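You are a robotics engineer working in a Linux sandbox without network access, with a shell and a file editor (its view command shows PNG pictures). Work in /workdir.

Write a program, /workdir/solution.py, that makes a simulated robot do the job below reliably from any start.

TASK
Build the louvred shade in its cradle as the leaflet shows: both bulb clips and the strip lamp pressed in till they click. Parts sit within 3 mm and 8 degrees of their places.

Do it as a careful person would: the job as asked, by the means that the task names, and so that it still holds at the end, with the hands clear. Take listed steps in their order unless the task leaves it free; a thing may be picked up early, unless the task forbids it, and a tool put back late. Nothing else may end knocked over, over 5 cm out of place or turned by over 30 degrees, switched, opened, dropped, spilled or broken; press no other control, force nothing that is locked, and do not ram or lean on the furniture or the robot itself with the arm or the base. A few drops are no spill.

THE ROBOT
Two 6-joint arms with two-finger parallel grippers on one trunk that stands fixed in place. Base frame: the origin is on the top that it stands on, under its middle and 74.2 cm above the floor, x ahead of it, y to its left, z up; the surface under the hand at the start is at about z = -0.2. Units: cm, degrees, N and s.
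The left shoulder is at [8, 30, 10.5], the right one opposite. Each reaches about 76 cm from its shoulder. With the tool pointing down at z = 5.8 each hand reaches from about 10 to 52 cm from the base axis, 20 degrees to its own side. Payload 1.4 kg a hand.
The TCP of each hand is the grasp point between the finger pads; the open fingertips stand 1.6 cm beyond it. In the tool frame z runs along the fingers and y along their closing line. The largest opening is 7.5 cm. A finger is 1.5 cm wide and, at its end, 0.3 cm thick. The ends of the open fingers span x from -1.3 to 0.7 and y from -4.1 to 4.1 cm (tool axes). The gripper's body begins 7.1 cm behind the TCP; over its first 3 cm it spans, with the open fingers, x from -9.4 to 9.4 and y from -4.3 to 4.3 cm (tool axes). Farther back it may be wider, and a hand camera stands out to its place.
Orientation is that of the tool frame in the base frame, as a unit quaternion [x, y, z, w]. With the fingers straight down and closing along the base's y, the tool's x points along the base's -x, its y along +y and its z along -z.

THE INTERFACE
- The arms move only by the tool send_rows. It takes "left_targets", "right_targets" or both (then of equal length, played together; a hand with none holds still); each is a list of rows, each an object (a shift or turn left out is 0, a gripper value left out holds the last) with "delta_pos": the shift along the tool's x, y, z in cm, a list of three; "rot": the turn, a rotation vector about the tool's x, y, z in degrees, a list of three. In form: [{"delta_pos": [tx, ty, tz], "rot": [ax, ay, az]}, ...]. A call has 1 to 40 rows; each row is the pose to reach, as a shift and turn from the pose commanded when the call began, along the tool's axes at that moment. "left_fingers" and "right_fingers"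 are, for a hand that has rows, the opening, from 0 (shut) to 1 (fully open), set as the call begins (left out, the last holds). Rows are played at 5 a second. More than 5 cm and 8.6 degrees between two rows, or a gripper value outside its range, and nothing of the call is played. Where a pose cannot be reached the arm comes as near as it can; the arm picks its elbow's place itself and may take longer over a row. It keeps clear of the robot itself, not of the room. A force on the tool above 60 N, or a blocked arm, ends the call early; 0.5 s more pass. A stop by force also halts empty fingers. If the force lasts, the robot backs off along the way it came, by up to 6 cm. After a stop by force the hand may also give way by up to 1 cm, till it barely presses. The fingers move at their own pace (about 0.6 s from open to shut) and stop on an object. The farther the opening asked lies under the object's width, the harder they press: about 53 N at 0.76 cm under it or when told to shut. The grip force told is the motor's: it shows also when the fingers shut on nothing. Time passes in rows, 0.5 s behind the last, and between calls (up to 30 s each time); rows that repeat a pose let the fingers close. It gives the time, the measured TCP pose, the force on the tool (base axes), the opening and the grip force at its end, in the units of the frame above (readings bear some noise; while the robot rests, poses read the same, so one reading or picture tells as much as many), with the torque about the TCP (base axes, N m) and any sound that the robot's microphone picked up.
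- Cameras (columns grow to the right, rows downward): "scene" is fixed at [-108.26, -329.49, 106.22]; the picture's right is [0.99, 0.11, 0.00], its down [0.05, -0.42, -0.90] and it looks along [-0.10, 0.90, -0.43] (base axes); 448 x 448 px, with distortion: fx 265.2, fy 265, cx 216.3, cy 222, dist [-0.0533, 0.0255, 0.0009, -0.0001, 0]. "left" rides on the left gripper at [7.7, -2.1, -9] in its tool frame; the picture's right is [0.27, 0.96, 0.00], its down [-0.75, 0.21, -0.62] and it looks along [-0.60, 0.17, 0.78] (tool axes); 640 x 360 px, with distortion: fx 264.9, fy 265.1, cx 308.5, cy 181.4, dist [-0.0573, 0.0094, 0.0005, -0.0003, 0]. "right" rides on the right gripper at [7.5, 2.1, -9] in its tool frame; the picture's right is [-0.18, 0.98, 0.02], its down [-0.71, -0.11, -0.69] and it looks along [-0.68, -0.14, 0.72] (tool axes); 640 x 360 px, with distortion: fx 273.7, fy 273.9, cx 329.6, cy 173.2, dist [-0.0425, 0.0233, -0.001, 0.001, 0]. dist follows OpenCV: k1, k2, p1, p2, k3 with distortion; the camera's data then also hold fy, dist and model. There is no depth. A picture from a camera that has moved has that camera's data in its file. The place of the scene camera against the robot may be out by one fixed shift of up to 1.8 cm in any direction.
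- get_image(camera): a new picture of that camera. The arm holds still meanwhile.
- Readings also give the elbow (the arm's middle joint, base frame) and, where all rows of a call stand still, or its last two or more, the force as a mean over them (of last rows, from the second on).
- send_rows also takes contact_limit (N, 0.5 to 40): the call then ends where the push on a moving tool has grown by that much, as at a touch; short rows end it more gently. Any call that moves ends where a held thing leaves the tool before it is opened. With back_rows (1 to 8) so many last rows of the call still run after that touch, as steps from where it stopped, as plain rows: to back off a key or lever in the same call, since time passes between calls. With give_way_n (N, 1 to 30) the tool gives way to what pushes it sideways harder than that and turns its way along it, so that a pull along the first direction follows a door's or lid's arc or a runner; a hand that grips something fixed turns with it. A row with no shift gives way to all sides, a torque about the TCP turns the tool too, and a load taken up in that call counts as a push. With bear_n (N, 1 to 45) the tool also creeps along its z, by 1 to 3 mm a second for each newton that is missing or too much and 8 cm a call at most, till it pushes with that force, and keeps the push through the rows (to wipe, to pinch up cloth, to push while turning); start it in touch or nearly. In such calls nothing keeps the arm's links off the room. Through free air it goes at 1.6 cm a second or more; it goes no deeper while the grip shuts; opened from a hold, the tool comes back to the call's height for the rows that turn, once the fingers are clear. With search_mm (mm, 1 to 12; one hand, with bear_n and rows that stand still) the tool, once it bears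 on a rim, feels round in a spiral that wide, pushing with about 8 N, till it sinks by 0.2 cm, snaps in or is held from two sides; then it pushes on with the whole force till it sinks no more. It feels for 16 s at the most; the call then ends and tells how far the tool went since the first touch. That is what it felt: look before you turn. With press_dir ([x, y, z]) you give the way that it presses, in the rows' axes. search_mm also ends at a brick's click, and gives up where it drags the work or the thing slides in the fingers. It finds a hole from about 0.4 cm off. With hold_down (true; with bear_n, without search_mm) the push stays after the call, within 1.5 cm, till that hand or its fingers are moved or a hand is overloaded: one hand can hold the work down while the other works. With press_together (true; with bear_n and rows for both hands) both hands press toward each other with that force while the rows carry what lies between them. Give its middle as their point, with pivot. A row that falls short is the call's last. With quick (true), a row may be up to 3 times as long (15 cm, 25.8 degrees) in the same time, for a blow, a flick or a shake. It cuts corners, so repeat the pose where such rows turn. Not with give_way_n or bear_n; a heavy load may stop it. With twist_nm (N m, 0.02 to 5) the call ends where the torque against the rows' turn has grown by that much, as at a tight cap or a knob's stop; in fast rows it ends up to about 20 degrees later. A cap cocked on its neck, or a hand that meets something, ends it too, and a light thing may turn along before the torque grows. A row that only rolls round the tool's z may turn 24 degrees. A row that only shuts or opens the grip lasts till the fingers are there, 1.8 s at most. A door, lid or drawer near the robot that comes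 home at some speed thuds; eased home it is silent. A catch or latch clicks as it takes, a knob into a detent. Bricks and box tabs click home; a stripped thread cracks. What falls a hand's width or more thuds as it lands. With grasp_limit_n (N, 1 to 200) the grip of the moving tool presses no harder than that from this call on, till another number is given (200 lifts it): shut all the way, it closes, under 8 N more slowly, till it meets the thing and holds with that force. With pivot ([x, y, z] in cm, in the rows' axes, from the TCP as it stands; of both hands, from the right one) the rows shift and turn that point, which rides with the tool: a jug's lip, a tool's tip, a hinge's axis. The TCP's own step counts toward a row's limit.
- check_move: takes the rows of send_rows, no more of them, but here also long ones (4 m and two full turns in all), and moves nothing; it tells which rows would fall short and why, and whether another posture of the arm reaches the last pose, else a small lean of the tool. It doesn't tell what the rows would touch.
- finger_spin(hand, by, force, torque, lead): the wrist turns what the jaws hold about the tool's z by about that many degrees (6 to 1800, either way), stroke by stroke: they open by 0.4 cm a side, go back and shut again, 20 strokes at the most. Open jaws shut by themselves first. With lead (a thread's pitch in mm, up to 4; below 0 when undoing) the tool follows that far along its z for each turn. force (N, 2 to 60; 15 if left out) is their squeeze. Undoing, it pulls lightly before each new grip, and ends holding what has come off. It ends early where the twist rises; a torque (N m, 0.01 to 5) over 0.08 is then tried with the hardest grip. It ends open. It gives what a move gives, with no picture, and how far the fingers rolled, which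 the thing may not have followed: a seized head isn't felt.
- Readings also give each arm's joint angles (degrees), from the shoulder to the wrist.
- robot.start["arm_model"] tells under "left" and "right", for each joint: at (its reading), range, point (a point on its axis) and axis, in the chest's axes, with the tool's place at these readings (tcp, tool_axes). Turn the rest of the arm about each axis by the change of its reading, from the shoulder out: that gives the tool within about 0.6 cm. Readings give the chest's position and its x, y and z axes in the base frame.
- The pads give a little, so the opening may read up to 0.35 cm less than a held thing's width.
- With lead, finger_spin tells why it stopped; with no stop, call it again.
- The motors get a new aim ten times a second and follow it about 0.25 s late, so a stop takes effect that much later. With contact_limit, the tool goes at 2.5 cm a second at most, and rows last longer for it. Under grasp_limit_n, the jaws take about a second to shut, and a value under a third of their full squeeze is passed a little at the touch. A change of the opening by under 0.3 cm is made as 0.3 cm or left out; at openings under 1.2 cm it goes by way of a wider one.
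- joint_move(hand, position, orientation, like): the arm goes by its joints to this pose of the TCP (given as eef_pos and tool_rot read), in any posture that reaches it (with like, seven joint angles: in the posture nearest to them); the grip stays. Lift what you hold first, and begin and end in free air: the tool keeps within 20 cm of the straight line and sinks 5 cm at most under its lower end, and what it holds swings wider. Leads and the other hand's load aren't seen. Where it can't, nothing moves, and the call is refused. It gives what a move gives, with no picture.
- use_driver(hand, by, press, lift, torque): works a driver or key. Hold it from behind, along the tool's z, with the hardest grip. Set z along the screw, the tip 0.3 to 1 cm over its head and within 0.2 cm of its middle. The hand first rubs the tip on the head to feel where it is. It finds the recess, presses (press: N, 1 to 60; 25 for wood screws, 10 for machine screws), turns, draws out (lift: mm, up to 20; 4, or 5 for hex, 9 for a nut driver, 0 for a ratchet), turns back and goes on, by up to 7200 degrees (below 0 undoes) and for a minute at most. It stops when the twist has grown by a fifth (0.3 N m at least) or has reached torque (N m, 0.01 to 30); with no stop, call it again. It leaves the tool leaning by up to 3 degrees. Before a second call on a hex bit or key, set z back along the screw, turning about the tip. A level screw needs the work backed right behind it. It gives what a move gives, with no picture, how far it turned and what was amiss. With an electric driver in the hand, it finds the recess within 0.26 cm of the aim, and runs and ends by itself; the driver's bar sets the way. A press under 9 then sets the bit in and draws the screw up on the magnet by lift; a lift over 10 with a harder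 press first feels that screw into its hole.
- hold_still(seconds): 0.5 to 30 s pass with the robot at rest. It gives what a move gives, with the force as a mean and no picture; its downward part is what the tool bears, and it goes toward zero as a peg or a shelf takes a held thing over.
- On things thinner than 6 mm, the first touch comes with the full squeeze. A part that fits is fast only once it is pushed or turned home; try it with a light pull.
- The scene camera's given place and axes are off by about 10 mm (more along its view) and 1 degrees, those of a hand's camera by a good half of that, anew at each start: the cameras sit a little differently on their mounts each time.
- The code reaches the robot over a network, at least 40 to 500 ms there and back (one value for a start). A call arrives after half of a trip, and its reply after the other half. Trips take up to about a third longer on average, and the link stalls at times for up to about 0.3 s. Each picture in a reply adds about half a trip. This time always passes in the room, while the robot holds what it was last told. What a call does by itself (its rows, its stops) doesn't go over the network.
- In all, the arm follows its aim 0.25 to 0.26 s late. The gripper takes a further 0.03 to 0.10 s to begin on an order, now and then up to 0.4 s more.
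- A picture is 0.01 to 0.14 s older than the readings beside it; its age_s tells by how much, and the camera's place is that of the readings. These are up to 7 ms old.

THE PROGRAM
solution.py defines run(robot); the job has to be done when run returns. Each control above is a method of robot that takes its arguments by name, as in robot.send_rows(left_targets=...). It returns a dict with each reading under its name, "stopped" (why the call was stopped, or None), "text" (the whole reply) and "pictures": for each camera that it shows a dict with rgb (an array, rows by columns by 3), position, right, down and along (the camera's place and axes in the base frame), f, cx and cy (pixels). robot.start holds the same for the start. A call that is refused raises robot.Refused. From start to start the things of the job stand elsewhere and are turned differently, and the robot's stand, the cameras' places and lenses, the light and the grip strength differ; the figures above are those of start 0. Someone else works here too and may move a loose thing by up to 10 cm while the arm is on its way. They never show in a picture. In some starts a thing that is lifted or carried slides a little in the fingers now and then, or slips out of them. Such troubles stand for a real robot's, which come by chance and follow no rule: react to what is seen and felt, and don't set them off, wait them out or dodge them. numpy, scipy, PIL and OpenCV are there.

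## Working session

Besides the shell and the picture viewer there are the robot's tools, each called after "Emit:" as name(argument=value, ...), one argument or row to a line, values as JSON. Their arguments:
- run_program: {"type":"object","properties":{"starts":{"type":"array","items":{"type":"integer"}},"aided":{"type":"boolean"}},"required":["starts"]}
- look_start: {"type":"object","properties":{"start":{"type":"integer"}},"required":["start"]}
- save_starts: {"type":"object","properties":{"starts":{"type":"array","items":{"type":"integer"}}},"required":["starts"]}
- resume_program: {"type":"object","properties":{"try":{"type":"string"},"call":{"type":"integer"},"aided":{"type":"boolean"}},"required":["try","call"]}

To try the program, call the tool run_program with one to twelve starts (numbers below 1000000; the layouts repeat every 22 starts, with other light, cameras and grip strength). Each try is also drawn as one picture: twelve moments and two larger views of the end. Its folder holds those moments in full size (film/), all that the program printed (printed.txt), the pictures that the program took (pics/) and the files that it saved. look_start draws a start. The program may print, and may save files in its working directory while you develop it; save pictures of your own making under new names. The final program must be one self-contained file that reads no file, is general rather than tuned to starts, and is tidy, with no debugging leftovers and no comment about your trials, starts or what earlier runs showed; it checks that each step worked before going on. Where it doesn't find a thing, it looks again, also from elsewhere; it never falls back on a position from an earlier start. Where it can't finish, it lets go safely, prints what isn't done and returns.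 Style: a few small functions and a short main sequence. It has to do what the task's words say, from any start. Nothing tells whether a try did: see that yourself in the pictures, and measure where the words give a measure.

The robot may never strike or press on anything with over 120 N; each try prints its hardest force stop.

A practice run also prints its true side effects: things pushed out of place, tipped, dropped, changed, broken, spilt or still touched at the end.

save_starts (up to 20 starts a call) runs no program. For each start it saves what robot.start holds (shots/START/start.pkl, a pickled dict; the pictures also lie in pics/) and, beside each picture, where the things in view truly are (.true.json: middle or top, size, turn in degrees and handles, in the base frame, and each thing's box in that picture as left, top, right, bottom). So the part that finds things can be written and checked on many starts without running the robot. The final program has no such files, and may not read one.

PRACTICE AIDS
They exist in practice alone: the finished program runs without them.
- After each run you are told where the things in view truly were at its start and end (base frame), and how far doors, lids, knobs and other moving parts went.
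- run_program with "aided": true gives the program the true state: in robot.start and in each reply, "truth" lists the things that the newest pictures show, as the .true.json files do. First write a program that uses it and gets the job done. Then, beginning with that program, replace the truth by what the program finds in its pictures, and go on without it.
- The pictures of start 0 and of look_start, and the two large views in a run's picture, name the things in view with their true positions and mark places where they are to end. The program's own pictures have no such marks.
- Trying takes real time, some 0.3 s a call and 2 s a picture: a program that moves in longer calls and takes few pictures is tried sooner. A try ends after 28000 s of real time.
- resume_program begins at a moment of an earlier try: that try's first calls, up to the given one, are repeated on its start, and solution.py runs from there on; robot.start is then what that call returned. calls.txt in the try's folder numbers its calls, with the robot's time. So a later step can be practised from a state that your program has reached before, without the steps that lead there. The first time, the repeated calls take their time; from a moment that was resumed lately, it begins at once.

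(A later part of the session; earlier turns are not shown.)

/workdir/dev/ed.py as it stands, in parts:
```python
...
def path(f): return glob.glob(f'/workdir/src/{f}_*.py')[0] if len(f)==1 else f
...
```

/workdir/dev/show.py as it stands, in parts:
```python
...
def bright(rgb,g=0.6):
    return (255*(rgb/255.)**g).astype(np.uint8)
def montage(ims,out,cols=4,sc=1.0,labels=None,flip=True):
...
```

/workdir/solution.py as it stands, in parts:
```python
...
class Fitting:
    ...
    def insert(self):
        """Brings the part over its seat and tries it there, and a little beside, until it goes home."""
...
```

View /workdir/pics/m4.png

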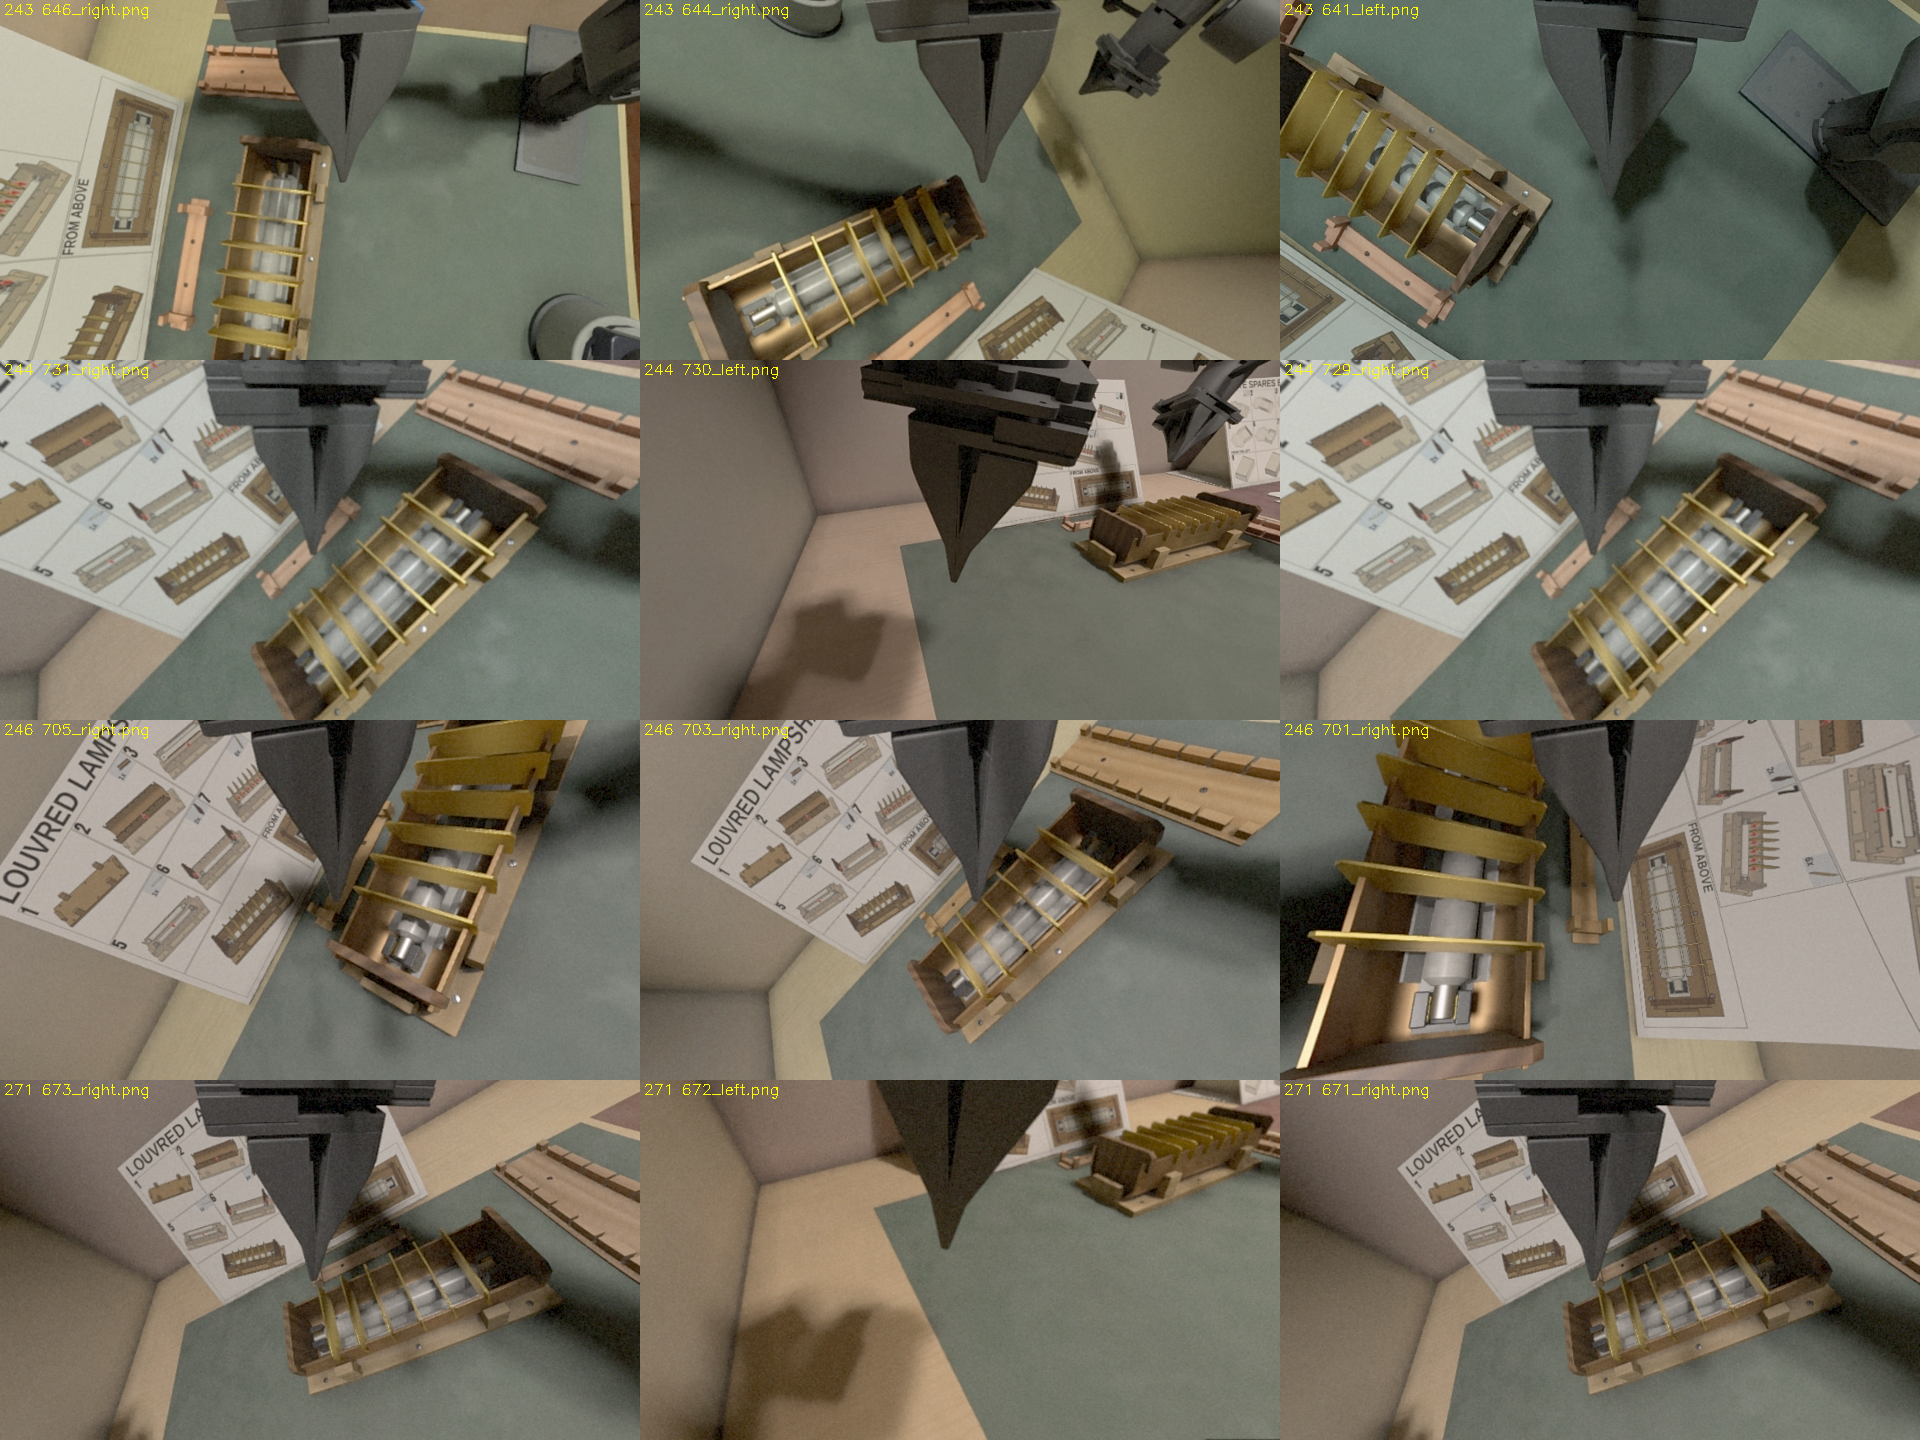

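```bash
cd /workdir && cat > dev/mid2.py <<'EOF'
import sys,glob,os,cv2,numpy as np
sys.path.insert(0,'/workdir/dev')
from show import *
ims=[];lab=[]
for s in (246,271):
    d=f'/workdir/runs/054_start{s}'
    fs=sorted([f for f in glob.glob(d+'/pics/*.png') if 'scene' not in f],key=lambda f:int(os.path.basename(f).split('_')[0]))
    for q in np.linspace(.42,.62,12):
        f=fs[int(q*len(fs))]
        im=cv2.resize(bright(cv2.imread(f)[...,::-1].copy()),None,fx=.75,fy=.75,interpolation=cv2.INTER_AREA)
        ims.append(np.ascontiguousarray(im[::-1,::-1])); lab.append(f'{s} {os.path.basename(f)}')
montage(ims,'/workdir/pics/m5.png',4,1,lab,flip=False)
EOF
python dev/mid2.py; cmp solution.py bak/solution_052.py && cmp solution.py runs/054_start271/solution.py && echo unchanged
```

```text
unchanged
```

View /workdir/pics/m5.png

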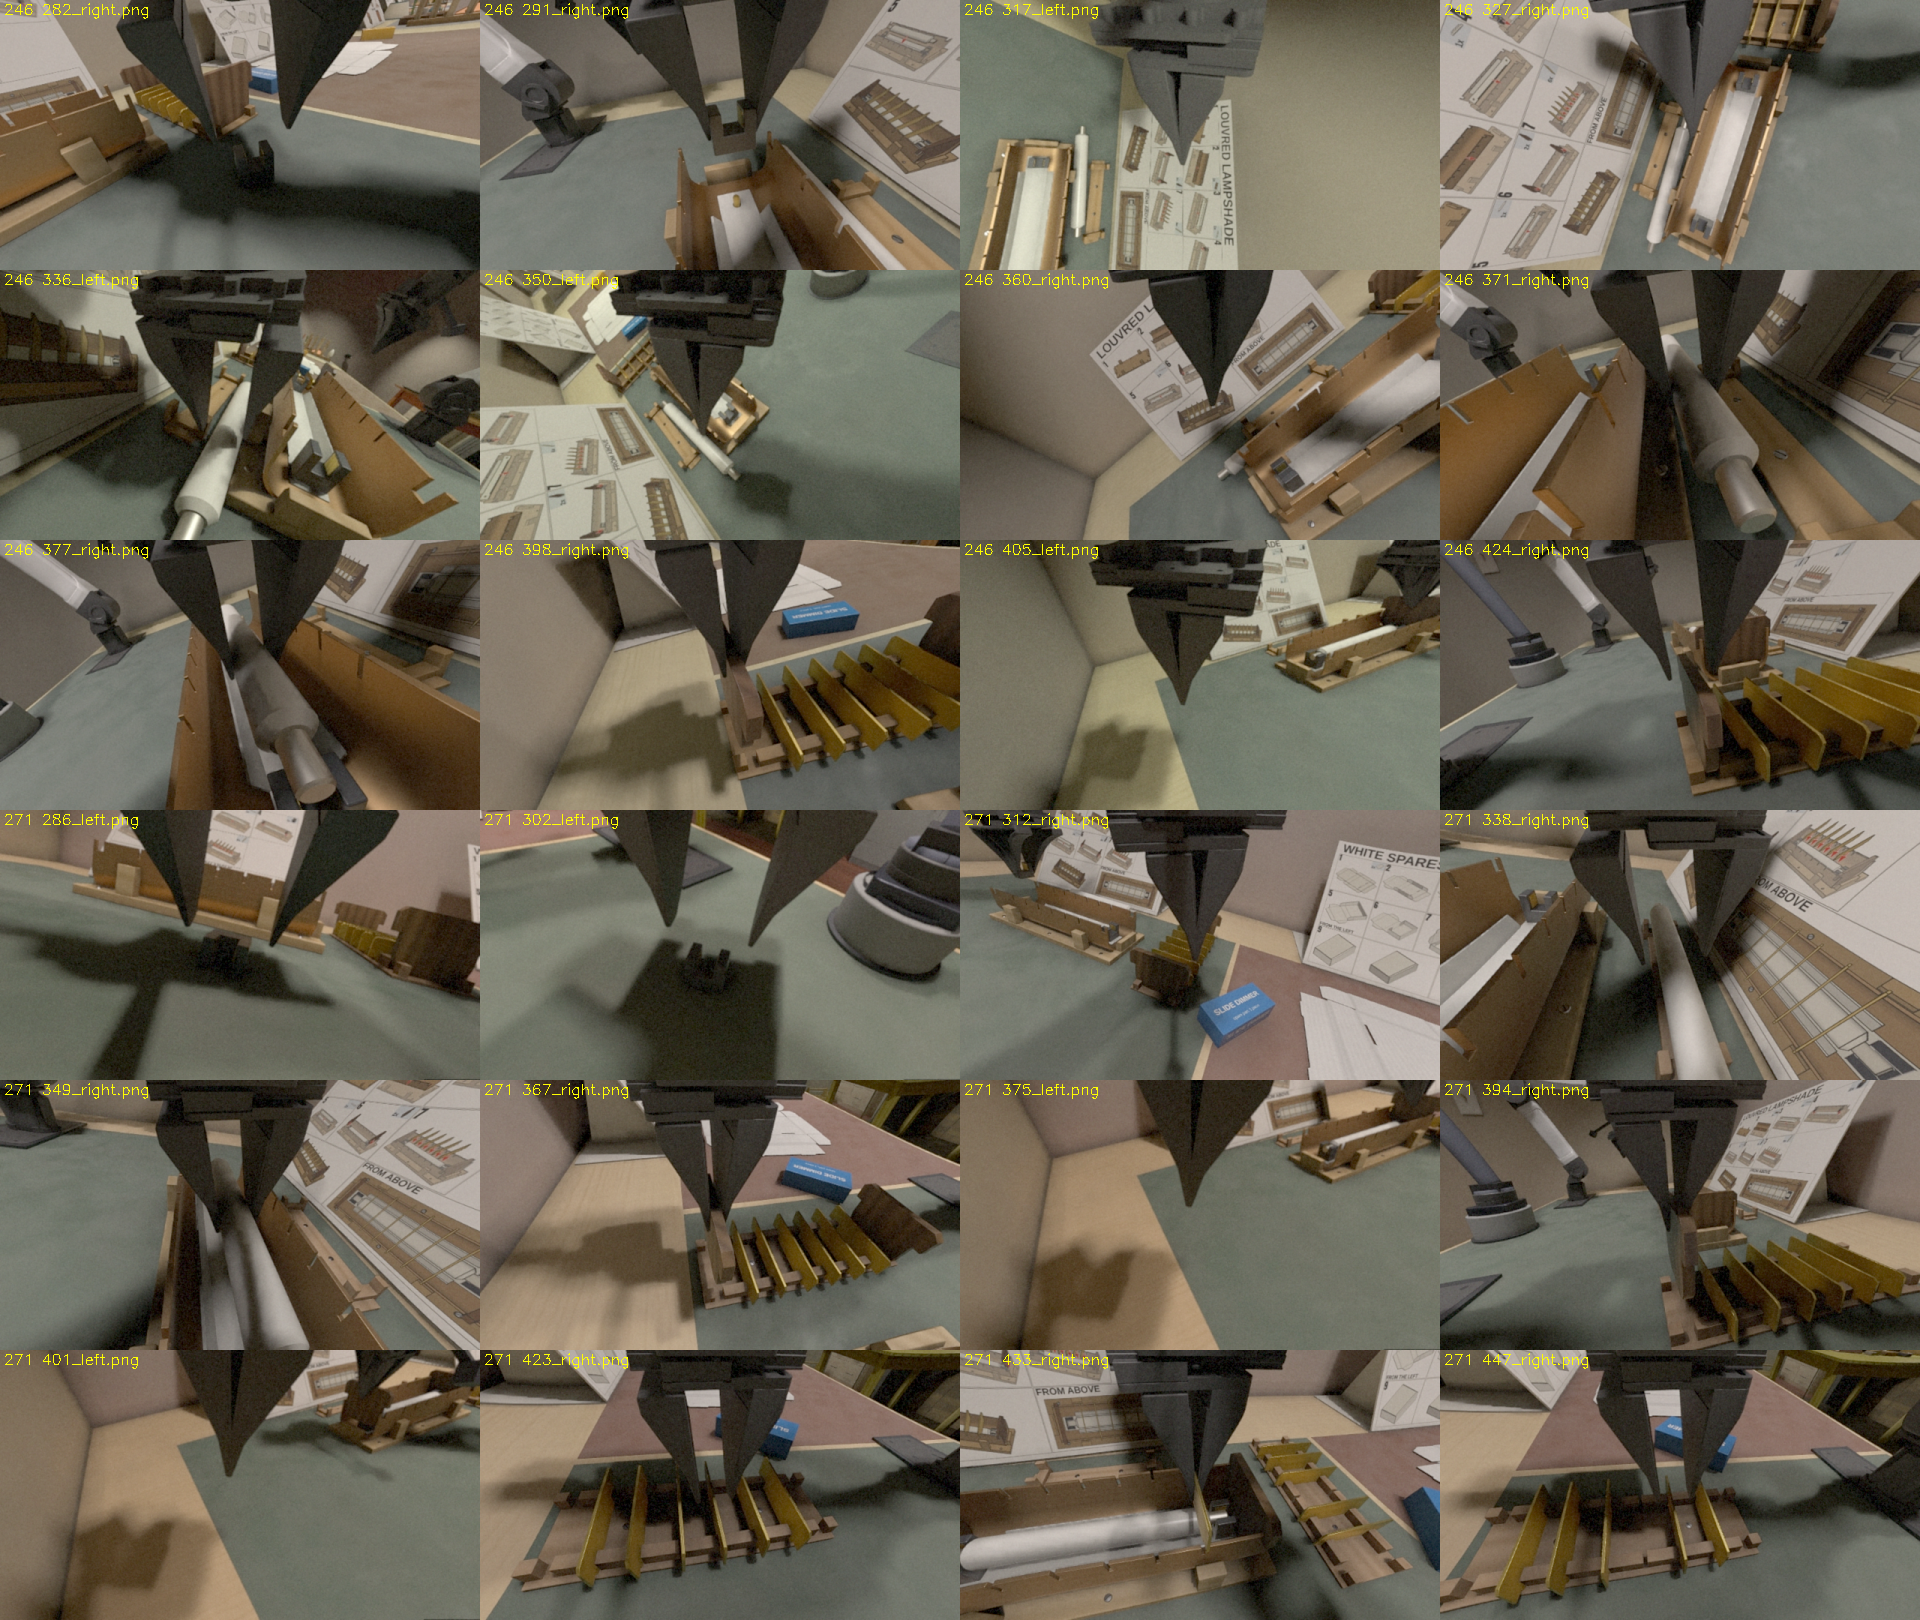

